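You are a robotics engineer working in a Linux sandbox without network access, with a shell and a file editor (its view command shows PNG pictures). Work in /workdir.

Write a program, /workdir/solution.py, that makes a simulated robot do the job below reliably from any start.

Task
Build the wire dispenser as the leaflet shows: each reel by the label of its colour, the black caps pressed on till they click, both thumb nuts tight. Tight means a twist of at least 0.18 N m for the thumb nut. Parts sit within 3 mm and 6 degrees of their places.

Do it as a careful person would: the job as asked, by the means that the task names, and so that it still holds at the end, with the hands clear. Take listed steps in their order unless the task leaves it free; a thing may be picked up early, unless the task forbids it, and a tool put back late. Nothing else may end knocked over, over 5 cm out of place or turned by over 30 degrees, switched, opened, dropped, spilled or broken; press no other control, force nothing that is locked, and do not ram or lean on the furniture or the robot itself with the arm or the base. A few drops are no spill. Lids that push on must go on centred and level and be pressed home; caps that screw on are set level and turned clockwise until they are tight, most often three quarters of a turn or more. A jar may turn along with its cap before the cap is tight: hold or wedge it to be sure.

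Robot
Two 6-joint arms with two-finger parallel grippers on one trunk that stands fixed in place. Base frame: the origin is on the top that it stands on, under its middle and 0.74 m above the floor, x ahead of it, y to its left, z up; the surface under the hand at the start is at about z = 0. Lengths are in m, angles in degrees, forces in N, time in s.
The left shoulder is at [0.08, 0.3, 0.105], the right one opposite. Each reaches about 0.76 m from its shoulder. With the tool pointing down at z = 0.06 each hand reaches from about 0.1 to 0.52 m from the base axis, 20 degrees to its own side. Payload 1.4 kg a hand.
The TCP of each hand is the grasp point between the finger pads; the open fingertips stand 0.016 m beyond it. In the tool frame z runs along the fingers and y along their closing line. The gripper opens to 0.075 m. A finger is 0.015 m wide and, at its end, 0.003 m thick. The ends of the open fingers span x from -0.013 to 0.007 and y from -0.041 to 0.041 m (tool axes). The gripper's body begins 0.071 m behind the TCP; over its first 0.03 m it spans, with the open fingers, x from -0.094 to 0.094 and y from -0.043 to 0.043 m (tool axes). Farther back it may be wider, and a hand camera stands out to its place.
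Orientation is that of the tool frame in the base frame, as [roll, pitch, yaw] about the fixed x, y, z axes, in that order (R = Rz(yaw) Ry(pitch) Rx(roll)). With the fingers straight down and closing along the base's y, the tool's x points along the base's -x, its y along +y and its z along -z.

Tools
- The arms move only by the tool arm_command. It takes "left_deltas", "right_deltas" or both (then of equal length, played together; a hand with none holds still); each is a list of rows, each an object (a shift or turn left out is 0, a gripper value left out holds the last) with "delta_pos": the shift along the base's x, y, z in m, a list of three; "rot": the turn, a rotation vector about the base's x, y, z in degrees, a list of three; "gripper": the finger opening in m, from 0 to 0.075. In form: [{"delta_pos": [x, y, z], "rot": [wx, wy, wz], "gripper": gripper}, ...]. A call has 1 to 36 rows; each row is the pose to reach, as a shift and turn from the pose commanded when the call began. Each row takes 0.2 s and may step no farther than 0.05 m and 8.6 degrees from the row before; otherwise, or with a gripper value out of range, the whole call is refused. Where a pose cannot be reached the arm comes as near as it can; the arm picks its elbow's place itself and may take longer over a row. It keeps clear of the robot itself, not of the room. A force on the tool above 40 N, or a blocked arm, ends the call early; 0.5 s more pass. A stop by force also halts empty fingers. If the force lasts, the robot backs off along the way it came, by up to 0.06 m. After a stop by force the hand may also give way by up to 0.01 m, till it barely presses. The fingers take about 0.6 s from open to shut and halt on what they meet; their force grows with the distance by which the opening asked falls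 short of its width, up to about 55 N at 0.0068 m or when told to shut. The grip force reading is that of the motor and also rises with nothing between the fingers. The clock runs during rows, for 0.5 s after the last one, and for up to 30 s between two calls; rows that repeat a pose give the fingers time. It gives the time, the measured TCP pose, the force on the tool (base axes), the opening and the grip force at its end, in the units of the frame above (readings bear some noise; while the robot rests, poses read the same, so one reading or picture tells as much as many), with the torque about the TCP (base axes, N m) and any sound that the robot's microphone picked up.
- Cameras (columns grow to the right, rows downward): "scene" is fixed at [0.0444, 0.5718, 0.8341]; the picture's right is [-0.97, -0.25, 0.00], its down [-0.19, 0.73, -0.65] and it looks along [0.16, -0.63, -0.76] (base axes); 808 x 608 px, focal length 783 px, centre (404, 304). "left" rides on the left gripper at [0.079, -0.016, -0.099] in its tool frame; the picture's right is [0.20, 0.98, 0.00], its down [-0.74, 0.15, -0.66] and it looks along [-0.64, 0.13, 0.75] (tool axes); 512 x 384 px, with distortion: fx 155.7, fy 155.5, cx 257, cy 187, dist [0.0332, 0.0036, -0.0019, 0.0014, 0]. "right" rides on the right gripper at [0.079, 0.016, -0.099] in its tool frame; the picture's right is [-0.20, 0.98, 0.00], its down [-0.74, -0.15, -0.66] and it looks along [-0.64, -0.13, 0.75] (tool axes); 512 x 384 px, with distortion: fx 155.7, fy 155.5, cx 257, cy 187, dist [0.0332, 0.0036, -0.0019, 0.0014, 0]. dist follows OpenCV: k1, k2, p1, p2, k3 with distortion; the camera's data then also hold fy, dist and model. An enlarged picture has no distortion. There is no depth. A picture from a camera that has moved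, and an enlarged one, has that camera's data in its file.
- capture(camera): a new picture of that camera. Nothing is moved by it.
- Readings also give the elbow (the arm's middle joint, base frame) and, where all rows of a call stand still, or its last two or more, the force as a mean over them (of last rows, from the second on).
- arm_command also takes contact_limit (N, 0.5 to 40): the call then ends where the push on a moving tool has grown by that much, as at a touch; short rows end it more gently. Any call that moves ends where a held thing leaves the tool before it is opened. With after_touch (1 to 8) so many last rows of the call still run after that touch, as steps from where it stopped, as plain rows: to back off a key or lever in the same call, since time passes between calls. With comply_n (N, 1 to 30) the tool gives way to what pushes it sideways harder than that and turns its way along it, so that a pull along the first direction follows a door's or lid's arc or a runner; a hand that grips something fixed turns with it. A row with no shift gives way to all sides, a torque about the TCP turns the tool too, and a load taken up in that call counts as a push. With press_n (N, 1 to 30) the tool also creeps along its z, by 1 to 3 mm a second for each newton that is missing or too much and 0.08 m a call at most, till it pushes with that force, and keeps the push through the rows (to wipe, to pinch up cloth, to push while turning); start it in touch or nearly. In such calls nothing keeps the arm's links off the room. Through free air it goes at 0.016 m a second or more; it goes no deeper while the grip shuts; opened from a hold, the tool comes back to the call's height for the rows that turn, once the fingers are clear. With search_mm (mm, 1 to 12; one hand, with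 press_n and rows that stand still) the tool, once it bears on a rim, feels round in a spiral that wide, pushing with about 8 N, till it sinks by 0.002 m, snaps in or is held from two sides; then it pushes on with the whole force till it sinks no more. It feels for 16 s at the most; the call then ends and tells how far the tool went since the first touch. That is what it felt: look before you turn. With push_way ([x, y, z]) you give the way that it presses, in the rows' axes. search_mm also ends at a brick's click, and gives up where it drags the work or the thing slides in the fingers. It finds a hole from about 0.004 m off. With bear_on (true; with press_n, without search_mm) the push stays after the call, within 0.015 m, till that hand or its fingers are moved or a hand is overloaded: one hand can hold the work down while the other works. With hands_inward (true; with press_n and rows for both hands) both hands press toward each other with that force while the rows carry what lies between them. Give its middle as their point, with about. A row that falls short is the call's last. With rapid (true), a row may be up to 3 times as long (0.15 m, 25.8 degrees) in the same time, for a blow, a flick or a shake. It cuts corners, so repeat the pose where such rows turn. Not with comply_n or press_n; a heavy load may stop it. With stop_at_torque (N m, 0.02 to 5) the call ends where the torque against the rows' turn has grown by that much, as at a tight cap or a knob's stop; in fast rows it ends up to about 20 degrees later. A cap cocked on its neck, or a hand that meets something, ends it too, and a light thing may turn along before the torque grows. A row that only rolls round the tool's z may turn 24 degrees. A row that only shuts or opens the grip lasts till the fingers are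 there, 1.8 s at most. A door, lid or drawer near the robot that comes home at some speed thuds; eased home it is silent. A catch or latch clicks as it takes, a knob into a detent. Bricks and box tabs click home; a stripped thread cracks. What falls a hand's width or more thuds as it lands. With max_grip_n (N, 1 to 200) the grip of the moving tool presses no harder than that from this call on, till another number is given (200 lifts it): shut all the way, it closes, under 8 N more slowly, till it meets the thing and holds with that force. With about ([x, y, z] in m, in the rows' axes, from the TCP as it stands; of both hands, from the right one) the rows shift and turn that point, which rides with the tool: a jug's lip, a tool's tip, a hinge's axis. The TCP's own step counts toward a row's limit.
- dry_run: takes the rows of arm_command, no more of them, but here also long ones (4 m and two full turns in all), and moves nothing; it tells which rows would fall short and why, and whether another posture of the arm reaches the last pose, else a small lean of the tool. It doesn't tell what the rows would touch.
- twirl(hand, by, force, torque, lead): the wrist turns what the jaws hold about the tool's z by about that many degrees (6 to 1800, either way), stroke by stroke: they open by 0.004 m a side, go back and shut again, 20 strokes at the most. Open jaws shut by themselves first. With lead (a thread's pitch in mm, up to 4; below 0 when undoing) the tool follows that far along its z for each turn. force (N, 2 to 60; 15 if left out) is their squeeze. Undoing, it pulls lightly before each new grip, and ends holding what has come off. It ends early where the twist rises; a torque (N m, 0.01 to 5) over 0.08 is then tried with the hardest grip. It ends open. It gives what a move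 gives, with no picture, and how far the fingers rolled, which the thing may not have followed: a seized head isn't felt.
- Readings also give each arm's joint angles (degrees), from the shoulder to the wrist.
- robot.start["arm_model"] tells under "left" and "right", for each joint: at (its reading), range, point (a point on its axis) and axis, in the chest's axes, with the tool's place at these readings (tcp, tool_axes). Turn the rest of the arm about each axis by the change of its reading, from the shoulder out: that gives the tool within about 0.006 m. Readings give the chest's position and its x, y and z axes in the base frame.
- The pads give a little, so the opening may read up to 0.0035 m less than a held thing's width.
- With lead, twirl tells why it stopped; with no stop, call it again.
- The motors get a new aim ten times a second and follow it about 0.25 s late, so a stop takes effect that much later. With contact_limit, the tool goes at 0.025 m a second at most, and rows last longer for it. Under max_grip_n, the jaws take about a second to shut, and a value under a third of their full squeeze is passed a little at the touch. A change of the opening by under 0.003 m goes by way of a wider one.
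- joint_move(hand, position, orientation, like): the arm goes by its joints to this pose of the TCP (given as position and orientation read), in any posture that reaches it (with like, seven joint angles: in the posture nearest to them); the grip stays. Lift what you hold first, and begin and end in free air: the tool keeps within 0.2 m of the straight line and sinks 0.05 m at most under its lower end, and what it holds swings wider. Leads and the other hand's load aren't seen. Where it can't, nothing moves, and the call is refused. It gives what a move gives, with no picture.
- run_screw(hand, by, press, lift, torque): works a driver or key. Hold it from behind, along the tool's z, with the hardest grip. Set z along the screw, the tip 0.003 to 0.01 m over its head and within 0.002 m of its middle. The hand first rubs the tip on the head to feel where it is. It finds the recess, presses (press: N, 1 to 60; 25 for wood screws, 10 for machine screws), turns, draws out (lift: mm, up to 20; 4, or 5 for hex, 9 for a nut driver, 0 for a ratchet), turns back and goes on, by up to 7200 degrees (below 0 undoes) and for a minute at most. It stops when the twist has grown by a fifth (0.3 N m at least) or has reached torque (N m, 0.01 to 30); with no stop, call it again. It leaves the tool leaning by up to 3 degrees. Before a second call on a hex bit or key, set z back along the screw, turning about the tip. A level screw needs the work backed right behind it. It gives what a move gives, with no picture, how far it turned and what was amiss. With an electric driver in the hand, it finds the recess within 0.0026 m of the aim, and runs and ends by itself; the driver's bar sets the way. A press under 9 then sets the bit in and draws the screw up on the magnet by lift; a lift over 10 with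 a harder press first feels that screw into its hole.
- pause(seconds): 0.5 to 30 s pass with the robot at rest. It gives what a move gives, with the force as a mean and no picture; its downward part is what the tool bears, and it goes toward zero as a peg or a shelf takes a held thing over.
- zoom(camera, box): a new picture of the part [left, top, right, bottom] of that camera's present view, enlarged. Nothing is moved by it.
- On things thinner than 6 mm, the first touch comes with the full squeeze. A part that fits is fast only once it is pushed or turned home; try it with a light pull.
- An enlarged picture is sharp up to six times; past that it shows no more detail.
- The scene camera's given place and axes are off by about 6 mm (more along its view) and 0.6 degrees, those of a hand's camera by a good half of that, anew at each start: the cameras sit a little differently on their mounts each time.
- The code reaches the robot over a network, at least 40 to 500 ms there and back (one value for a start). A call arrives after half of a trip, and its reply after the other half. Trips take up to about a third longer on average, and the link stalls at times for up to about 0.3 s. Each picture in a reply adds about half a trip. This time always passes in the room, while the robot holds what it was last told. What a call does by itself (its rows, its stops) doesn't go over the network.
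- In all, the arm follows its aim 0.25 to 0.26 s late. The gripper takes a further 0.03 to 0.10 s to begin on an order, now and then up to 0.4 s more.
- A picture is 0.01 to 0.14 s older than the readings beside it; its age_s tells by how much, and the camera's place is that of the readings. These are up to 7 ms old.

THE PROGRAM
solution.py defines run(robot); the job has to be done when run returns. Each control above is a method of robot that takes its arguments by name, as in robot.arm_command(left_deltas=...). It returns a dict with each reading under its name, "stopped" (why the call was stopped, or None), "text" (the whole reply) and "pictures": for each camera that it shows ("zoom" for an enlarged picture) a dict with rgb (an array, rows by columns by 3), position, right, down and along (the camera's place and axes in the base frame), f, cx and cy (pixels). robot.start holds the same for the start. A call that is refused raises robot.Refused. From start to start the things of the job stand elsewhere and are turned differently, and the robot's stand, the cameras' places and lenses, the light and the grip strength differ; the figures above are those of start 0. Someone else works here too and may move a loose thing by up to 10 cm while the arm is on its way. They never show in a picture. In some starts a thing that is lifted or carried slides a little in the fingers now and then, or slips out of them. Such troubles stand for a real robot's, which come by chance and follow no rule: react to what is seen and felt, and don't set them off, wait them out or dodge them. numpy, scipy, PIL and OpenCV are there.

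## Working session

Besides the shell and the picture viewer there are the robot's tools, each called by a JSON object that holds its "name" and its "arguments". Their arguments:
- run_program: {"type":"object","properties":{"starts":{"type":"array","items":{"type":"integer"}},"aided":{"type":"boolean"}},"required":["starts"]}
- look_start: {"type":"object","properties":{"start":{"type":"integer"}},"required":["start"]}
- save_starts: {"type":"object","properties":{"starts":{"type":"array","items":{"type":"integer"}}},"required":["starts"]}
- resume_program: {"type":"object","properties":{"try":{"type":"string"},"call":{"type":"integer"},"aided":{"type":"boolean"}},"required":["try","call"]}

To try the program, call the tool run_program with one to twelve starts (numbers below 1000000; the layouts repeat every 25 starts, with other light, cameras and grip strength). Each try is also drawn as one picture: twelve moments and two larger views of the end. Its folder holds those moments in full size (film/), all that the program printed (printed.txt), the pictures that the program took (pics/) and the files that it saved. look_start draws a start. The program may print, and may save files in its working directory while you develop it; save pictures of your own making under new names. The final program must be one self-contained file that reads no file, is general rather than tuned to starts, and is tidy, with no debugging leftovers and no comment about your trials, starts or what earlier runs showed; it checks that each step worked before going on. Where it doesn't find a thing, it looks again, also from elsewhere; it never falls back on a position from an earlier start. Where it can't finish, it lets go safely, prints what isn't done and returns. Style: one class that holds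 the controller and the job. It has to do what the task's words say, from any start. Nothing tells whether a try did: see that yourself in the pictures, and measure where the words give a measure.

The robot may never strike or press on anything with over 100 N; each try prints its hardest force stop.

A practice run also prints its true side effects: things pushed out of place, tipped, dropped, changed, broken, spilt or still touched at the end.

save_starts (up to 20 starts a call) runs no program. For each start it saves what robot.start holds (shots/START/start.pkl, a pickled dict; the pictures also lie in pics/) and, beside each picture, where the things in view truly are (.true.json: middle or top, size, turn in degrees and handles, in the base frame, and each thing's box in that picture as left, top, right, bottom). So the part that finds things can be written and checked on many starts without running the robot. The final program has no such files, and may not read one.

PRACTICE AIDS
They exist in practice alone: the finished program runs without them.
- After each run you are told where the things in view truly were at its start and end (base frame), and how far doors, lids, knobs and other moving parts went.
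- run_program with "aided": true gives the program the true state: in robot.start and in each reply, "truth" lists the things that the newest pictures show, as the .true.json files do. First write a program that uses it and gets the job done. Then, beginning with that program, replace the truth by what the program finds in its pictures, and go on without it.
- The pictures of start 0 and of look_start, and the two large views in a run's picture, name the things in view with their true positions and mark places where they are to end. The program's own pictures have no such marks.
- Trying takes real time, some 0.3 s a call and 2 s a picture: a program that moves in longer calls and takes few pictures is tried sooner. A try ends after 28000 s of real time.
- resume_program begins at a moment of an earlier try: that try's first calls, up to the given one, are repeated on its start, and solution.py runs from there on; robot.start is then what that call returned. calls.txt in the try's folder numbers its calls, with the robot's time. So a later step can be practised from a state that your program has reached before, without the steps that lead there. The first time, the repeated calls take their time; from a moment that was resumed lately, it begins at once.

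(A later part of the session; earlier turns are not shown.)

```bash
cd /workdir; cat src/a_geometry.py src/b_vision.py
```

```text
"""Builds the wire dispenser shown on the leaflet.

The scene camera gives a map of the table.  Each arm is calibrated against the dispenser's
base, then fetches parts under its hand camera and lines them up with their pins by sight.
Lengths are in metres, poses are 4 x 4 matrices in the base frame.
"""
import itertools
from collections import Counter
from types import SimpleNamespace

import cv2
import numpy as np
from scipy.spatial.transform import Rotation

UP = np.array([0.0, 0.0, 1.0])
HANDS = ("right", "left")
JOINTS = [0, 1, 3, 4, 5, 6]                 # the entries of a joint reading that are real joints

# The hand, in tool axes.
FULL_OPENING = 0.075
FINGERTIP = np.array([0.002, 0.0, 0.0155])  # midway between the tip corners that the camera sees
FINGER = [(0.016, -0.0084, 0.0022, 0.003), (0.0, -0.022, 0.004, 0.006),         # z, least x, most x, thickness
          (-0.014, -0.03, 0.006, 0.0115), (-0.028, -0.035, 0.008, 0.018), (-0.052, -0.094, 0.01, 0.025)]
LINE_OF_SIGHT = [(0.02, 0, -0.024), (0.03, 0, -0.04), (0.04, 0, -0.056)]       # from a part to the hand camera
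WIND_UP = np.radians([0.3, -1.0, -0.9, 1.6, 1.2, 1.6])      # more than each joint's play; it lifts the tool
JOINT_MARGIN = np.radians([5, 5, 16, 2.5, 8, 6])
STRETCHED_WRIST = np.radians(59)            # the straighter the elbow, the less the wrist may bend
LEANS = (-30, -20, -10, 0, 6, 12, 18, 24, 30, 36, 41, 47)
ROLL = (-35, 49)                            # the hand rolls a part over by going from one lean to the other
GRIP_FORCE = 30
NUT_GRIP, NUT_TORQUE = 45, 0.35
STROKE = 90                                 # the hand turns a nut from this far left to this far right

# The dispenser's base.  Its frame lies in the middle of its top face, x towards the spindles.
BASE_TOP = 0.018
BASE_HALF = (0.095, 0.130)
SPINDLES = [(0.048, y) for y in (0.085, 0.0, -0.085)]
PINS = [(-0.041, 0.0), (-0.064, 0.029), (-0.064, -0.029)]
STUDS = [(-0.052, 0.062), (-0.052, -0.062)]
SCREWS = [(x, y) for x in (-0.083, 0.083) for y in (-0.118, 0.118)]
LABEL_X, LABEL_HALF = 0.003, (0.0086, 0.031)
COLLAR_RADIUS, COLLAR_TOP = 0.008, 0.015
SPINDLE_SHOULDER, SPINDLE_TOP, PIN_TOP, STUD_TOP = 0.039, 0.048, 0.015, 0.031


# ---------------------------------------------------------------- geometry and kinematics

def turn(vector):
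    return cv2.Rodrigues(np.asarray(vector, float))[0]


def turn_vector(rotation):
    return Rotation.from_matrix(rotation).as_rotvec()


def frame(position=(0, 0, 0), rotation=np.eye(3)):
    pose = np.eye(4)
    pose[:3, :3], pose[:3, 3] = rotation, position
    return pose


def level_frame(position, yaw=0.0):
    return frame(position, turn(UP * np.radians(yaw)))


def yaw_of(pose):
    return np.degrees(np.arctan2(pose[1, 0], pose[0, 0]))


def angle_between(pose, other):
    return np.degrees(np.arccos(np.clip((np.sum(pose[:3, :3] * other[:3, :3]) - 1) / 2, -1, 1)))


def place(pose, points):
    return np.asarray(points) @ pose[:3, :3].T + pose[:3, 3]


def nudged(pose, step, pivot):
    """The pose shifted by step[:3] and turned by step[3:] about the pivot."""
    rotation = turn(step[3:])
    return frame(pivot + step[:3] - rotation @ pivot, rotation) @ pose


def raised(pose, height):
    return frame(UP * height) @ pose


def swept(pose, pivot, degrees, count):
    """The poses that lead round the upright through the pivot."""
    return [nudged(pose, np.r_[0, 0, 0, UP * np.radians(degrees * k / count)], pivot) for k in range(1, count + 1)]


def tool_rotation(heading, lean):
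    """Fingers down, leaning towards the heading, with the hand camera on the other side."""
    return turn(UP * np.radians(heading)) @ turn([0, -np.radians(lean), 0]) @ np.diag([-1.0, 1, -1])


def forward(arm, angles):
    """The tool pose and each joint's axis and point at these joint angles."""
    motion, axes, points = np.eye(4), [], []
    for axis, point, change in zip(arm.axes, arm.points, angles - arm.home_angles):
        axes.append(motion[:3, :3] @ axis)
        points.append(motion[:3, :3] @ point + motion[:3, 3])
        rotation = turn(axis * change)
        motion = motion @ frame(point - rotation @ point, rotation)
    return motion @ arm.home_pose, np.array(axes), np.array(points)


def joint_twists(axes, points, pivot):
    return np.vstack([np.cross(axes, pivot - points).T, axes.T])


def inverse(arm, pose, angles=None):
    """Joint angles for a tool pose, whatever the joint limits; None beyond the arm's length."""
    if angles is None:
        angles = arm.home_angles.copy()
        out = pose[:2, 3] - arm.points[0, :2]
        azimuth = np.arctan2(out[1], out[0])
        roll = (np.arctan2(-pose[0, 1], pose[1, 1]) - azimuth + np.pi) % (2 * np.pi) - np.pi
        angles[:] = azimuth * arm.axes[0, 2], 0.4, 1.3, 1.3, np.pi / 2, roll * arm.axes[5, 2]
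    weight = np.array([1, 1, 1, 0.2, 0.2, 0.2])
    for _ in range(14):
        now, axes, points = forward(arm, angles)
        spin = cv2.Rodrigues(pose[:3, :3] @ now[:3, :3].T)[0].ravel()
        error = np.r_[pose[:3, 3] - now[:3, 3], spin] * weight
        if np.abs(error).max() < 1e-5:
            return angles
        jacobian = joint_twists(axes, points, now[:3, 3]) * weight[:, None]
        step = np.linalg.solve(jacobian.T @ jacobian + 1e-6 * np.eye(6), jacobian.T @ error)
        angles = angles + step * min(1.0, 0.5 / np.abs(step).max())
    return None


def within_limits(arm, angles):
    return np.clip(angles, arm.limits[:, 0] + JOINT_MARGIN + arm.offsets, arm.limits[:, 1] - JOINT_MARGIN + arm.offsets)


def reaches(arm, pose):
    """Whether the arm can truly take this pose, with some room left in every joint."""
    angles = inverse(arm, pose)
    if angles is None:
        return False
    elbow, wrist = (angles - arm.offsets)[2:4]
    return wrist - elbow / 2 < STRETCHED_WRIST and np.allclose(angles, within_limits(arm, angles))


def clearance(arm, pose, opening):
    """How far hand and wrist keep from the robot's own body at this pose; -inf if it is out of reach."""
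    if not reaches(arm, pose):
        return -np.inf
    read, _, joints = forward(arm, inverse(arm, pose) - arm.offsets)
    balls = np.array([(0.08, -0.019 * np.sign(joints[0, 1]), -0.119, 0.022)] + [      # x, y, z and radius
        (x, side * y, z, radius) for side in (-1, 1) for x, y, z, radius in
        ((-0.004, opening / 2 - 0.003, 0.001, 0.018), (0, opening / 2 + 0.017, -0.06, 0.017), (-0.05, 0.033, -0.068, 0.038))])
    balls, radii = np.vstack([place(read, balls[:, :3]), joints[4]]), np.r_[balls[:, 3], 0.04]
    rods = [(joints[1], joints[2], 0.041), (0 * UP, 0.6 * UP, 0.033)]           # the upper arm and the trunk
    for foot in joints[0] * np.array([[1, 1, 0], [1, -1, 0]]):
        rods += [(foot, foot + 0.122 * UP, 0.047), (foot + [0, -0.07, 0.045], foot + [0, 0.07, 0.045], 0.039)]
    gaps = []
    for start, end, radius in rods:
        share = np.clip((balls - start) @ (end - start) / np.sum((end - start) ** 2), 0, 1)
        gaps.append(np.linalg.norm(balls - start - np.outer(share, end - start), axis=1) - radius - radii)
    return np.min(gaps)


def azimuth_of(arm, point):
    out = point[:2] - arm.points[0, :2]
    return np.degrees(np.arctan2(out[1], out[0]))


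def distance_of(arm, point):
    return np.linalg.norm(point[..., :2] - arm.points[0, :2], axis=-1)


def outwards(arm, pose, length):
    """The pose moved away from the arm's foot."""
    out = np.r_[pose[:2, 3] - arm.points[0, :2], 0]
    return frame(length * out / np.linalg.norm(out)) @ pose


def nearest_angles(arm, pose):
    """Joint angles for the pose, drawn in as far as the arm's length demands."""
    for length in np.arange(0, 0.1, 0.001):
        angles = inverse(arm, outwards(arm, pose, -length))
        if angles is not None:
            return angles
    raise RuntimeError(f"{pose[:3, 3].round(3)} is out of reach")


def wrapped(degrees, period=360):
    return (degrees + period / 2) % period - period / 2


def box_corners(pose, half, height):
    return place(pose, [(a * half[0], b * half[1], z) for a in (-1, 1) for b in (-1, 1) for z in (0, height)])


def rows_along(path):
    """The rows of an arm command that lead from the path's first pose through the others."""
    return [{"delta_pos": (pose[:3, 3] - path[0][:3, 3]).tolist(),
             "rot": np.degrees(turn_vector(pose[:3, :3] @ path[0][:3, :3].T)).tolist()} for pose in path[1:]]


def hand_points(opening):
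    """Points on the fingers, the gripper's body, its camera and the wrist, in tool axes."""
    points = [(x, side * (opening / 2 + y), z) for z, least, most, thickness in FINGER
              for x in np.linspace(least, most, 3) for y in (0, thickness) for side in (-1, 1)]
    points += [(x, y, -0.062) for x in (-0.1, -0.07, -0.03, 0.02) for y in (-0.05, 0, 0.05)]
    points += [(x, y, z) for x, z in ((0.06, -0.078), (0.095, -0.098), (0.11, -0.125)) for y in (-0.035, -0.012, 0.012, 0.035)]
    points += [(x, y, -0.13) for x in (-0.1, -0.044) for y in (-0.04, 0.04)]
    return np.array(points)


def grasp_pose(kind, position, heading, lean):
    """The tool pose that has the part's axis on the finger pads and the tips just above its underside."""
    rotation, (end, least, most, _) = tool_rotation(heading, lean), FINGER[0]
    contact = np.clip(kind.pad_x + 0.0001 * lean, -0.006, -0.0005) + 0.0002 * max(lean - 26, 0)
    droop = min(rotation[2, 0] * (x - contact) for x in (least, most))
    return frame(position + UP * (kind.tip_height - droop) - rotation @ [contact, 0, end], rotation)


# ---------------------------------------------------------------- pictures

def picture_pose(picture):
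    axes = np.array([picture["right"], picture["down"], picture["along"]]).T
    return frame(picture["position"], Rotation.from_matrix(axes).as_matrix())


def make_view(picture, pose):
    return SimpleNamespace(rgb=picture["rgb"].astype(np.float32), pose=pose, lens=picture.get("dist"),
                           focal=np.array([picture["f"], picture.get("fy", picture["f"])]),
                           centre=np.array([picture["cx"], picture["cy"]]) - 0.5)


def project(view, points):
    """The pixels at which the view shows these points."""
    local = (points - view.pose[:3, 3]) @ view.pose[:3, :3]
    flat = np.clip(local[..., :2] / np.maximum(local[..., 2:], 1e-4), -9, 9)
    if view.lens is not None:
        k1, k2, p1, p2 = view.lens[:4]
        x, y = flat[..., 0], flat[..., 1]
        r2 = x * x + y * y
        gain = 1 + k1 * r2 + k2 * r2 * r2
        flat = np.stack([x * gain + 2 * p1 * x * y + p2 * (r2 + 2 * x * x),
                         y * gain + 2 * p2 * x * y + p1 * (r2 + 2 * y * y)], -1)
    return np.clip(flat * view.focal + view.centre, -9999, 9999)


def sample(view, pixels):
    """Colours at a two-dimensional array of pixels; NaN outside the picture."""
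    pixels = pixels.astype(np.float32)
    return cv2.remap(view.rgb, pixels[..., 0], pixels[..., 1], cv2.INTER_LINEAR, borderValue=(np.nan,) * 3)


def ground_grid(centre, half, height, step):
    xs, ys = (centre[k] + np.arange(-half[k], half[k] + step / 2, step) for k in (0, 1))
    return np.stack([*np.meshgrid(xs, ys, indexing="ij"), np.full((len(xs), len(ys)), height)], -1)


def top_view(view, grid):
    return sample(view, project(view, grid))


def table_colour(colours):
    """The commonest colour among those that could be the table's pale wood."""
    colours = colours.reshape(-1, 3)
    red, green, blue = colours.T
    pale = (red > 1.25 * blue) & (green > 0.72 * red) & (green < 1.08 * red) & (red > 60)
    return np.median(colours[pale], 0) if pale.sum() > 200 else None


def shades(colours, table):
    """Logarithms of brightness, redness and blueness, each relative to the table."""
    logs = np.log((np.nan_to_num(colours, nan=0.0) + 4) / (table + 4))
    return np.stack([logs[..., 1], logs[..., 0] - logs[..., 1], logs[..., 2] - logs[..., 1]], -1)


# ---------------------------------------------------------------- fitting outlines to edges

CONTRAST = {"blue": (-1, 0, 1), "green": (-1, 1, 0), "red": (1, -1, 0), "metal": (-0.3, 0, 1)}
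EITHER_WAY = (0, 0, 0)


def circle(centre, radius, count):
    angles = np.arange(count) * 2 * np.pi / count
    outward = np.c_[np.cos(angles), np.sin(angles), np.zeros(count)]
    return np.asarray(centre) + radius * outward, outward


def rectangle(centre, half, step):
    points, outward = [], []
    for axis, side in itertools.product((0, 1), (-1, 1)):
        normal, along = np.eye(3)[axis] * side, np.eye(3)[1 - axis]
        reach = half[1 - axis] - 0.002
        for shift in np.linspace(-reach, reach, int(2 * reach / step) + 2):
            points.append(np.asarray(centre) + normal * half[axis] + along * shift)
            outward.append(normal)
    return np.array(points), np.array(outward)


def outline(*curves):
    """Joins curves (points, outward directions, colour weights that fall outwards)."""
    return SimpleNamespace(points=np.vstack([c[0] for c in curves]), outward=np.vstack([c[1] for c in curves]),
                           contrast=np.vstack([np.tile(c[2], (len(c[0]), 1)) for c in curves]).astype(float),
                           curve=np.repeat(np.arange(len(curves)), [len(c[0]) for c in curves]))


def base_outline(labels):
    curves = [(*rectangle((LABEL_X, y, 0.0003), LABEL_HALF, 0.003), CONTRAST[colour])
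              for colour, (_, y) in zip(labels, SPINDLES)]
    curves += [(*circle((x, y, 0.0005), 0.004, 16), CONTRAST["metal"]) for x, y in SCREWS]
    curves += [(*circle((x, y, COLLAR_TOP), COLLAR_RADIUS, 24), CONTRAST["metal"]) for x, y in STUDS]
    return outline(*curves)


def find_edges(view, shape, pose, reach):
    """For each outline point, the strongest edge within reach along its normal in the picture.

    Returns edge pixels, normals, pixels per metre and which points have an edge at all.
    """
    pixels = project(view, place(pose, shape.points))
    along = project(view, place(pose, shape.points + 1e-4 * np.cross(shape.outward, UP))) - pixels
    normals = along[:, ::-1] * [-1, 1] / (np.linalg.norm(along, axis=1, keepdims=True) + 1e-12)
    outward = project(view, place(pose, shape.points + 1e-4 * shape.outward)) - pixels
    normals *= np.sign((outward * normals).sum(1, keepdims=True))
    scale = view.focal[0] / np.maximum((place(pose, shape.points) - view.pose[:3, 3]) @ view.pose[:3, 2], 0.02)
    span = np.clip(reach * scale, 2, 30)
    count = int(2 * span.max()) + 4
    steps = np.arange(-count, count + 1) * 0.5
    colours = sample(view, pixels[:, None] + steps[None, :, None] * normals[:, None])
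    drop = np.nan_to_num(colours[:, :-4] + colours[:, 1:-3] - colours[:, 3:-1] - colours[:, 4:]) / 2
    drop /= np.nan_to_num(colours[:, 2:-2]).mean((1, 2), keepdims=True) + 10
    either_way = ~shape.contrast.any(1, keepdims=True)
    strength = np.where(either_way, np.linalg.norm(drop, axis=2), (drop * shape.contrast[:, None]).sum(2))
    steps, rows = steps[2:-2], np.arange(len(pixels))
    best = np.where(np.abs(steps) <= span[:, None], strength, -9).argmax(1)
    before, peak, after = (strength[rows, best + k] for k in (-1, 0, 1))
    shift = steps[best] + 0.5 * np.clip(0.5 * (before - after) / np.minimum(before - 2 * peak + after, -1e-6), -0.5, 0.5)
    found = (peak > 0.06) & (peak >= before) & (peak >= after) & np.isfinite(colours[:, count, 0])
    return pixels + shift[:, None] * normals, normals, scale, found


def fit_outline(views, shape, guess, pivot, doubt, reaches_out, start=None, rough=0.0):
    """Fits an outline's pose to the views.

    doubt holds the guess's standard deviations (shifts of the pivot, then turns).  The result
    has the pose, its covariance and which outline points lie on an edge.
    """
    prior, step = np.diag(np.asarray(doubt, float) ** -2), np.zeros(6) if start is None else start.copy()
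    for reach in reaches_out:
        edges = [find_edges(view, shape, nudged(guess, step, pivot), reach) for view in views]
        pixel = np.concatenate([1 / edge[2] for edge in edges])
        found = np.concatenate([edge[3] for edge in edges])
        noise = 0.5 * pixel + 0.00005 + rough

        def misses(at):
            points = place(nudged(guess, at, pivot), shape.points)
            return pixel * np.concatenate([((project(view, points) - edge[0]) * edge[1]).sum(1)
                                           for view, edge in zip(views, edges)])

        miss = misses(step)
        jacobian = np.array([(misses(step + 1e-6 * axis) - miss) / 1e-6 for axis in np.eye(6)]).T
        for _ in range(4):
            weight = found / (1 + (miss / np.maximum(noise, reach / 4)) ** 2) ** 2 / (2 * noise + reach / 4) ** 2
            information = jacobian.T @ (jacobian * weight[:, None]) + prior
            change = -np.linalg.solve(information, jacobian.T @ (weight * miss) + prior @ step)
            step, miss = step + change, miss + jacobian @ change
    on_edge = (found & (np.abs(miss) < 2 * noise)).reshape(len(views), -1).any(0)
    return SimpleNamespace(pose=nudged(guess, step, pivot), on_edge=on_edge, step=step,
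                           covariance=np.linalg.inv(information - prior + 1e-3 * prior))


# ---------------------------------------------------------------- finding the dispenser's base

def base_maps(colours, table):
    """Where the colours are those of each label, and of the base's dark wood."""
    brightness, redness, blueness = np.moveaxis(shades(colours, table), -1, 0)
    return {"blue": np.clip((blueness - 0.6) * 4, 0, 1) * (redness < -0.3),
            "green": np.clip((-redness - 0.4) * 4, 0, 1) * (blueness < 0.45),
            "red": np.clip((redness - 0.5) * 4, 0, 1) * (blueness > 0.1),
            "wood": np.clip((redness - 0.04) * 20, 0, 1) * (redness < 0.45) * (brightness < -0.2)}


def stencil(middle, half, yaw, step):
    """A mask that answers to a rectangle on the base, and against what reaches beyond it."""
    corners = box_corners(level_frame((0, 0, 0), yaw) @ frame((*middle, 0)), half, 0)
    mask = np.zeros((171, 171), np.float32)
    cv2.fillConvexPoly(mask, cv2.convexHull(np.round(corners[:, 1::-1] / step + 85).astype(np.int32)), 1)
    return (1.7 * mask - 0.7 * cv2.dilate(mask, np.ones((9, 9)))) / mask.sum()


def match_base(view, table, centre, half, yaws, orders):
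    """The level pose at which the base's wood and labels match best, and the order of the labels' colours."""
    step, best = 0.002, (-np.inf, None, None)
    grid = ground_grid(centre, np.add(half, 85 * step), BASE_TOP, step)
    maps = {name: cv2.dilate(m.astype(np.float32), np.ones((2, 2))) for name, m in base_maps(top_view(view, grid), table).items()}
    for yaw in yaws:
        wood = cv2.matchTemplate(maps["wood"], stencil((0, 0), BASE_HALF, yaw, step), cv2.TM_CCORR)
        labels = {(slot, colour): cv2.matchTemplate(maps[colour], stencil((LABEL_X, y), LABEL_HALF, yaw, step), cv2.TM_CCORR)
                  for slot, (_, y) in enumerate(SPINDLES) for colour in {order[slot] for order in orders}}
        for order in orders:
            _, score, _, (column, row) = cv2.minMaxLoc(2 * wood + sum(labels[key] for key in enumerate(order)))
            if score > best[0]:
                best = (score, level_frame(grid[row + 85, column + 85], yaw), order)
    return best[1:]


def locate_base(views, table, near, orders):
    """The fit of the base where its pose is known only to some centimetres; the fit's labels tell their order."""
    guess, labels = match_base(views[0], table, near[:3, 3], (0.04, 0.04), yaw_of(near) + np.arange(-10, 11, 2), orders)
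    fit = fit_outline(views, base_outline(labels), guess, guess[:3, 3], [0.01] * 3 + [0.06] * 3,
                      (0.008, 0.008, 0.005, 0.003, 0.002, 0.001, 0.001))
    fit.labels = labels
    return fit


def find_fingertips(view, opening):
    """The point FINGERTIP in camera axes, from a view in tool axes; None if the tips are unclear."""
    brightness = cv2.GaussianBlur(view.rgb[..., 0], (0, 0), 1.0)
    across = np.array([0, opening / 2 + 0.0022, 0])
    rays = []
    for side in (1, -1):
        marks = np.array([[0, 0, 0], [-0.003, side * 0.006, -0.03], [-0.008, 0, -0.045]])
        tip, shaft, inside = project(view, FINGERTIP + side * across + marks)
        column, row = np.clip(np.round(inside).astype(int), 4, np.subtract(brightness.shape[::-1], 5))
        dark = np.median(brightness[row - 4:row + 5, column - 4:column + 5])
        light = np.percentile(brightness[:max(int(tip[1]), 20)], 30)
        mask = cv2.morphologyEx((brightness < (dark + light) / 2).astype(np.uint8), cv2.MORPH_OPEN, np.ones((3, 3)))
        parts = cv2.connectedComponents(mask)[1]
        pixels = np.argwhere(parts == parts[row, column])[:, ::-1]
        pixels = pixels[np.linalg.norm(pixels - tip, axis=1) < 0.016 * view.focal[0] / 0.14]
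        if not mask[row, column] or light < 1.5 * dark or len(pixels) < 50:
            return None
        extent = pixels @ ((tip - shaft) / np.linalg.norm(tip - shaft))
        end = pixels[extent > extent.max() - 3]
        if len(end) > 45:
            return None
        rays.append(np.r_[(end.mean(0) - view.centre) / view.focal, 1])
    depths = np.linalg.lstsq(np.c_[rays[0], -rays[1]], 2 * across @ view.pose[:3, :3], rcond=None)[0]
    middle = (depths[0] * rays[0] + depths[1] * rays[1]) / 2
    return middle if np.linalg.norm(place(view.pose, middle) - FINGERTIP) < 0.02 else None
```

```bash
cd /workdir; cat src/c_parts.py
```

```text
# ---------------------------------------------------------------- finding the loose parts

def part_kind(name, profile, rings, shades, contrast, **more):
    """A part's frame lies in the middle of its underside.

    profile holds its corners (radius, height) and rings the circles (x, radius) that show on its
    top, all in millimetres; shades holds the limits of its colour in plain light, glare or shadow.
    """
    profile = np.array(profile) / 1000
    radius, height = profile.max(0)
    fields = dict(name=name, profile=profile, rings=np.array(rings) / 1000, shades=shades, contrast=contrast,
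                  radius=radius, height=height, middle=profile[profile[:, 0] > 0.8 * radius, 1][[0, -1]].mean(),
                  opening=2 * radius + 0.011, length=0.0, rest=0.0, rough=0.0, tip_height=0.002, pad_x=-0.003,
                  bright_bevel=False, pitch=0, wide=bool(radius > 0.018))
    return SimpleNamespace(**{**fields, **more})


def upside_down(kind, profile, rings):
    """The part with its underside up.  A posture is believed if it fits better than upright by its handicap."""
    return part_kind(kind.name, profile, rings, kind.shades, kind.contrast, rough=kind.rough, tip_height=0.0015, handicap=-0.2)


def tipped(kind, pitch):
    """The part as a plain wheel whose axle has tipped this far from upright towards x."""
    thickness, cosine, sine = np.ptp(kind.profile[:, 1]), np.cos(np.radians(pitch)), np.sin(np.radians(pitch))
    middle = kind.radius * sine + thickness / 2 * cosine
    return SimpleNamespace(**{**vars(kind), **dict(
        pitch=pitch, length=2 * kind.radius * cosine + thickness * sine, height=2 * middle, middle=middle, pad_x=-0.003, rough=0.0004,
        tip_height=max(middle - max(thickness / 2 * cosine - 0.002, 0.0065), 0.0015), handicap=0.02 if kind.rough else 0.3)})


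BARE_TABLE = [[(-1.3, 0.6), (-0.11, 0.14), (-0.22, 0.2)]]
ANY_WOOD = [[(-2.2, 0.6), (-0.11, 0.55), (-0.25, 0.28)]]
ANYTHING = [[(-9, 9)] * 3]
WASHER = part_kind("felt washer", [(20, 0.5), (20, 7.5), (19.4, 8)], [(0, 5.75)],
                   [[(-1.4, 0.25), (-0.42, -0.04), (0.24, 0.8)]], (-1, 0, 1), tip_height=0.001)
CAP = part_kind("black cap", [(11, 0.1), (11, 12), (9, 16)], [(0, 9)],
                [[(-4, -0.2), (-0.45, 0.05), (0.12, 0.9)]], EITHER_WAY, tip_height=0.0035)
ROLLER = part_kind("nylon roller", [(12, 0.4), (12, 13.4), (11.4, 14)], [(0, 3.3)],
                   [[(-0.35, 1.2), (-0.34, -0.02), (0.2, 0.7)]], EITHER_WAY)
NUT = part_kind("thumb nut", [(12.9, 5.1), (12.9, 12.9), (11.9, 14)], [(0, 3.3)],
                [[(-1.2, 2), (-0.25, 0.3), (-3, -0.22)], [(0.1, 2), (-0.4, 0.1), (-3, -0.08)], [(0.25, 2), (-0.4, -0.05), (-3, 0.2)]],
                EITHER_WAY, rough=0.0003, tip_height=0.003, pad_x=-0.001, bright_bevel=True)
GUARD = part_kind("guard", [(17, 0.3), (17, 5.7), (16.7, 6)], [(62, 3.5), (-62, 3.5)],
                  [[(-1.5, 0.2), (0.26, 0.9), (-3, -0.16)], [(-0.6, 0.8), (0.25, 0.9), (-3, 0.15)],
                   [(-0.2, 0.8), (0.14, 0.9), (-3, 0.2)]], (1, -0.5, -1), length=0.156, rest=0.012, tip_height=0.0003)
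REEL_SHADES = {
    "blue": [[(-2.5, 0.6), (-2, -0.33), (0.75, 3)], [(-0.5, 0.8), (-2, -0.2), (0.62, 3)]],
    "green": [[(-2.5, 0.6), (-2, -0.48), (-1, 0.45)], [(-0.3, 0.8), (-2, -0.32), (-1, 0.3)], [(-2.5, -0.3), (-2, -0.34), (-1, 0.1)]],
    "red": [[(-2.5, 0.6), (0.52, 3), (0.05, 1)], [(-0.75, 0.8), (0.32, 3), (0.2, 1)]]}
REELS = {colour: part_kind(colour + " reel", [(28, 0.4), (28, 29.4), (27.4, 30)], [(0, 6)], REEL_SHADES[colour], CONTRAST[colour])
         for colour in REEL_SHADES}
KINDS = [WASHER, *REELS.values(), CAP, ROLLER, GUARD, NUT]
UPRIGHT = {kind.name: kind for kind in KINDS}
LYING = {kind.name: tipped(kind, 90) for kind in KINDS if kind is not GUARD}
INVERTED = {CAP.name: upside_down(CAP, [(9, 0), (11, 4), (11, 16)], [(0, 11), (0, 4.2)]),
            NUT.name: upside_down(NUT, [(12.9, 1.1), (12.9, 7.9), (11.9, 9), (7, 14)], [(0, 7), (0, 3.3)])}
LABEL_DOWN = {kind.name: upside_down(kind, 1000 * kind.profile, 1000 * kind.rings) for kind in REELS.values()}


def same_posture(kind, other):
    return kind.profile is other.profile and abs(kind.pitch - other.pitch) < 20


def loose_part(kind, pose, score=1.0):
    return SimpleNamespace(kind=kind, pose=pose, score=score, failures=[])


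def top_of(part):
    return part.pose[2, 3] + part.kind.height


def axle_frame(kind):
    return frame(UP * kind.middle, turn([0, np.radians(kind.pitch), 0]))


def extent(kind):
    """Half the part's length and half its width."""
    return np.array([max(kind.length / 2, kind.radius), kind.radius])


def covers(kind, pose, points, margin):
    """Which points lie over the part, or within the margin of it."""
    local = place(np.linalg.inv(pose), points)[..., :2]
    if kind.length:
        return (np.abs(local) < extent(kind) + margin).all(-1)
    return np.linalg.norm(local, axis=-1) < kind.radius + margin


def same_part(part, other):
    return other.kind.name == part.kind.name and covers(part.kind, other.pose, part.pose[:3, 3], 0.005)


def rim(kind, step):
    if kind.length:
        return rectangle((0, 0, 0), extent(kind), 2 * step)
    return circle((0, 0, 0), kind.radius, max(int(2 * np.pi * kind.radius / step), 16))


def likeness(ranges, colours, table):
    """How well each colour lies within one of these ranges of shade, from 0 to 1."""
    shade, softness = shades(colours, table), np.array([0.3, 0.1, 0.14])
    margins = [np.minimum(shade - low, high - shade) / softness for low, high in np.swapaxes(ranges, 1, 2)]
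    return (np.clip(0.5 + np.array(margins), 0, 1).prod(-1).max(0) * np.isfinite(colours[..., 0])).astype(np.float32)


def spot_parts(view, table, kind, centre, half, floor, step=0.002):
    """Places where a silhouette of the part's shape and colour stands on the floor, best first."""
    pad = int((extent(kind)[0] + 0.012) / step)
    grids = [ground_grid(centre, np.add(half, pad * step), floor + z, step) for z in (0, kind.profile[1, 1])]
    layers = [top_view(view, grid) for grid in grids]
    alike = [likeness(kind.shades, colours, table) for colours in layers]
    ground = BARE_TABLE if floor < BASE_TOP else ANY_WOOD if floor == BASE_TOP else ANYTHING
    bottom, top = ((1 - like) * (0.5 + 0.5 * likeness(ground, colours, table)) for like, colours in zip(alike, layers))
    spots = grids[0][pad:-pad, pad:-pad]
    away = spots[..., :2] - view.pose[:2, 3]

    def at(image, offset):
        row, column = pad + np.round(offset[:2] / step).astype(int)
        return image[row:row + spots.shape[0], column:column + spots.shape[1]]

    scores = []
    yaws = np.arange(0, 180, 3) if kind.length else [0]
    for yaw in yaws if alike[1].max() > 0.5 else []:
        points, outward = (v @ turn(UP * np.radians(yaw)).T for v in rim(kind, 0.006))
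        total = 0
        for point, normal in zip(points, outward):
            inside = at(alike[1], point - 0.0025 * normal) + at(alike[1], point - 0.33 * kind.radius * normal)
            beyond = point + 0.003 * normal
            total += inside / 2 * np.where(away @ normal[:2] > 0, at(top, beyond), at(bottom, beyond))
        scores.append(total / len(points))
    found, best = [], np.max(scores, 0) if scores else np.zeros((1, 1))
    while best.max() > 0.4 and len(found) < 6:
        cell = np.unravel_index(best.argmax(), best.shape)
        near = np.linalg.norm(spots - spots[cell], axis=-1) < max(1.8 * kind.radius, kind.length / 2)
        middle = spots[near & (best > best[cell] - 0.05)].mean(0)
        yaw = yaws[np.argmax([score[cell] for score in scores])]
        found.append(loose_part(kind, level_frame(middle, yaw), best[cell]))
        best[near] = 0
    return found


def spot_patches(view, table, kind, grid, known):
    """The middles of the plainest patches of a part's colour and size, leaving out the grid's known points."""
    cells = kind.radius / np.linalg.norm(grid[0, 1] - grid[0, 0])
    alike = likeness(kind.shades, top_view(view, grid), table) * ~known
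    plain, middles = cv2.GaussianBlur(alike, (0, 0), 0.7 * cells) - cv2.GaussianBlur(alike, (0, 0), 1.6 * cells), []
    while plain.max() > 0.05 and len(middles) < 3:
        near = np.linalg.norm(grid - grid.reshape(-1, 3)[plain.argmax()], axis=-1) < 1.5 * kind.radius
        middles.append(np.average(grid[near], 0, alike[near] + 1e-6))
        plain[near] = 0
    return middles


def flat_curves(kind, eye):
    """The silhouette and the rings of a part that lies flat, as seen from the eye."""
    points, outward = rim(kind, 0.0015)
    corners = points[:, None] + (kind.profile[:, :1] - kind.radius) * outward[:, None] + kind.profile[:, 1:] * UP
    spread = ((corners - eye) * outward[:, None]).sum(-1) / (eye[2] - corners[..., 2])
    curves = [(corners[np.arange(len(points)), spread.argmax(1)], outward, kind.contrast)]
    curves += [(*circle((x, 0, kind.height), radius, max(int(radius * 4000), 16)), EITHER_WAY) for x, radius in kind.rings]
    if kind.bright_bevel:
        near = (outward * (eye - points)).sum(1) > 0
        curves += [(corners[near, -2], outward[near], (0.4, 0.4, 0)), (corners[near, -1], outward[near], (-0.4, -0.4, 0))]
    return curves


def hull_curve(points, eye, count):
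    """Evenly spread points on the silhouette of a cloud of points as seen from the eye, and their outward directions."""
    shadow = (points - eye)[:, :2] / (eye[2] - points[:, 2:])
    order = cv2.convexHull(shadow.astype(np.float32), returnPoints=False).ravel()
    loop = np.c_[points, shadow, np.zeros(len(shadow))][np.r_[order, order[0]]]
    way = np.r_[0, np.linalg.norm(np.diff(loop[:, 3:], axis=0), axis=1).cumsum()]
    loop = np.array([np.interp(np.linspace(0, way[-1], count, endpoint=False), way, column) for column in loop.T]).T
    outward = np.cross(np.roll(loop[:, 3:], -1, 0) - np.roll(loop[:, 3:], 1, 0), UP)
    return loop[:, :3], outward / (np.linalg.norm(outward, axis=1, keepdims=True) + 1e-12)


def wheel_curves(kind, eye):
    """The silhouette and the nearer face of a part that has tipped, with the hole of a wide one, as seen from the eye."""
    axle = axle_frame(kind)
    near = np.copysign(np.ptp(kind.profile[:, 1]) / 2, place(np.linalg.inv(axle), eye)[2])
    face, back, hole = (place(axle, circle((0, 0, z), radius, 60)[0])
                        for z, radius in ((near, kind.radius), (-near, kind.radius), (near, kind.rings[0, 1])))
    curves = [(*hull_curve(np.vstack([face, back]), eye, 60), kind.contrast), (*hull_curve(face, eye, 60), EITHER_WAY)]
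    return curves + [(*hull_curve(hole, eye, 30), EITHER_WAY)] * kind.wide


def part_outline(kind, pose, camera, hidden=None):
    """The part's outline as the camera sees it, less what hidden(points) marks."""
    shape = outline(*(wheel_curves if kind.pitch else flat_curves)(kind, place(np.linalg.inv(pose), camera)))
    keep = slice(None) if hidden is None else ~hidden(place(pose, shape.points))
    return SimpleNamespace(**{name: values[keep] for name, values in vars(shape).items()})


def fit_part(views, kind, guess, doubt, hidden=None, reach=0.003):
    """Fits a part's pose.

    The result's share tells how much of the outline is truly there, and weakest how much of its faintest curve.
    """
    pivot, step = place(guess, (0, 0, kind.height / 2)), np.zeros(6)
    for reaches_out in ((reach, reach, 0.6 * reach), (0.0012, 0.0008, 0.0008)):
        shape = part_outline(kind, nudged(guess, step, pivot), views[0].pose[:3, 3], hidden)
        fit = fit_outline(views, shape, guess, pivot, doubt, reaches_out, step, kind.rough)
        step = fit.step
    fit.kind, fit.share = kind, fit.on_edge.mean()
    fit.weakest = min(fit.on_edge[shape.curve == k].mean() for k in set(shape.curve) if k <= len(kind.rings))
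    return fit


def locate_part(view, kind, guess, doubt, hidden=None):
    """The best fit of a part that may be a centimetre from the guess."""
    fits = []
    offsets = np.minimum(2 * np.array(doubt[:3]), 0.006) * np.vstack([np.zeros(3), -np.eye(3)[::-1], np.eye(3)[::-1]])
    for offset, reach in itertools.product(offsets, (0.003, 0.007)):
        fits.append(fit_part([view], kind, guess @ frame(offset), doubt, hidden, reach))
        if fits[-1].share > 0.85:
            break
    best = max(fits, key=lambda fit: fit.share)
    return max(fit_part([view], kind, best.pose, doubt, hidden, 0.0015), best, key=lambda fit: round(fit.share, 1))


def locate_loose(view, kind, guess):
    """The fit of a part that rests near the guess.  A view from straight above leaves its height much as guessed."""
    ray = view.pose[:3, 3] - guess[:3, 3]
    rise = np.interp(np.linalg.norm(ray[:2]) / ray[2], (0.2, 0.45), (0.0004, 0.004))
    doubt = [0.005, 0.005, rise] + ([0.015, 0.015, 0.05] if kind is GUARD else [1e-4, 1e-4, 0.5 if kind.pitch else 1e-4])
    if kind.pitch:
        starts = [level_frame(guess[:3, 3] + shift * ray * [1, 1, 0] / ray[2], yaw)
                  for shift in (0, 0.008) for yaw in range(0, 180, 15)]
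        guess = max((fit_part([view], kind, start, doubt, reach=0.007) for start in starts), key=lambda fit: fit.share).pose
    return locate_part(view, kind, guess, doubt)


def shows_colour(view, table, kind, axle, radius):
    """Whether a circle round this axle, on the part's nearer face, has the part's colour."""
    near = np.copysign(np.ptp(kind.profile[:, 1]) / 2, place(np.linalg.inv(axle), view.pose[:3, 3])[2])
    return likeness(kind.shades, top_view(view, place(axle, circle((0, 0, near), radius, 30)[0])[None]), table).mean() > 0.5


def locate_leaning(view, table, kind, middle):
    """The fit of a wide part whose middle is near this point, however it has tipped."""
    def fit_from(middle, axle, reach):
        x, y, z = axle * np.copysign(1, axle[2])
        wheel = tipped(kind, np.degrees(np.arctan2(np.hypot(x, y), z)))
        guess = level_frame(middle - UP * wheel.middle, np.degrees(np.arctan2(y, x)))
        fit = fit_part([view], wheel, guess, [0.007, 0.007, 0.01, 0.2, 0.2, 0.2], reach=reach)
        fit.middle, fit.axle = (fit.pose @ axle_frame(wheel))[:3, [3, 2]].T
        return fit

    def best_of(fits, count, reach):
        return [fit_from(fit.middle, fit.axle, reach) for fit in sorted(fits, key=lambda fit: -fit.share)[:count]]

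    ray = (middle - view.pose[:3, 3]) / np.linalg.norm(middle - view.pose[:3, 3])
    axles = np.vstack([circle(UP * rise, 1, count)[0] for rise, count in ((2.7, 5), (0.9, 8), (0.25, 9))])
    fits = best_of([fit_from(middle, axle, 0.007) for axle in axles], 5, 0.005)
    fits += [fit_from(fit.middle, fit.axle - 2 * (fit.axle @ ray) * ray, 0.004) for fit in fits]    # mirror images look much alike
    best, = best_of(best_of(fits, 3, 0.002), 1, 0.001)
    doubtful = abs(best.axle @ ray) < 0.25 and best.weakest < 0.9       # seen edge on, any straight line looks like it
    best.share *= not doubtful and shows_colour(view, table, kind, best.pose @ axle_frame(best.kind), 0.85 * kind.radius)
    best.pose = level_frame(best.middle - UP * best.kind.middle, yaw_of(best.pose))
    return best


def recognise(view, table, part, fallen):
    """The fit of a loose part near where it is believed to be; the fit's kind tells which way up it lies."""
    name = part.kind.name
    best = locate_loose(view, UPRIGHT[name], part.pose)
    if fallen and name in LABEL_DOWN and shows_colour(view, table, best.kind, best.pose @ axle_frame(best.kind), 0.013):
        best.kind = LABEL_DOWN[name]
    for kind in (kinds[name] for kinds in (INVERTED, LYING) if name in kinds):
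        needed = max(best.weakest + kind.handicap, 0.7 if kind.pitch else 0.4)
        if needed < 1:
            fit = locate_loose(view, kind, part.pose)
            best = fit if fit.weakest > needed else best
    if fallen and part.kind.wide and best.share < 0.9:
        fit = locate_leaning(view, table, UPRIGHT[name], place(part.pose, UP * part.kind.middle))
        best = fit if fit.share > max(best.share + 0.1, 0.7) and fit.kind.pitch > 8 else best
    return best
```

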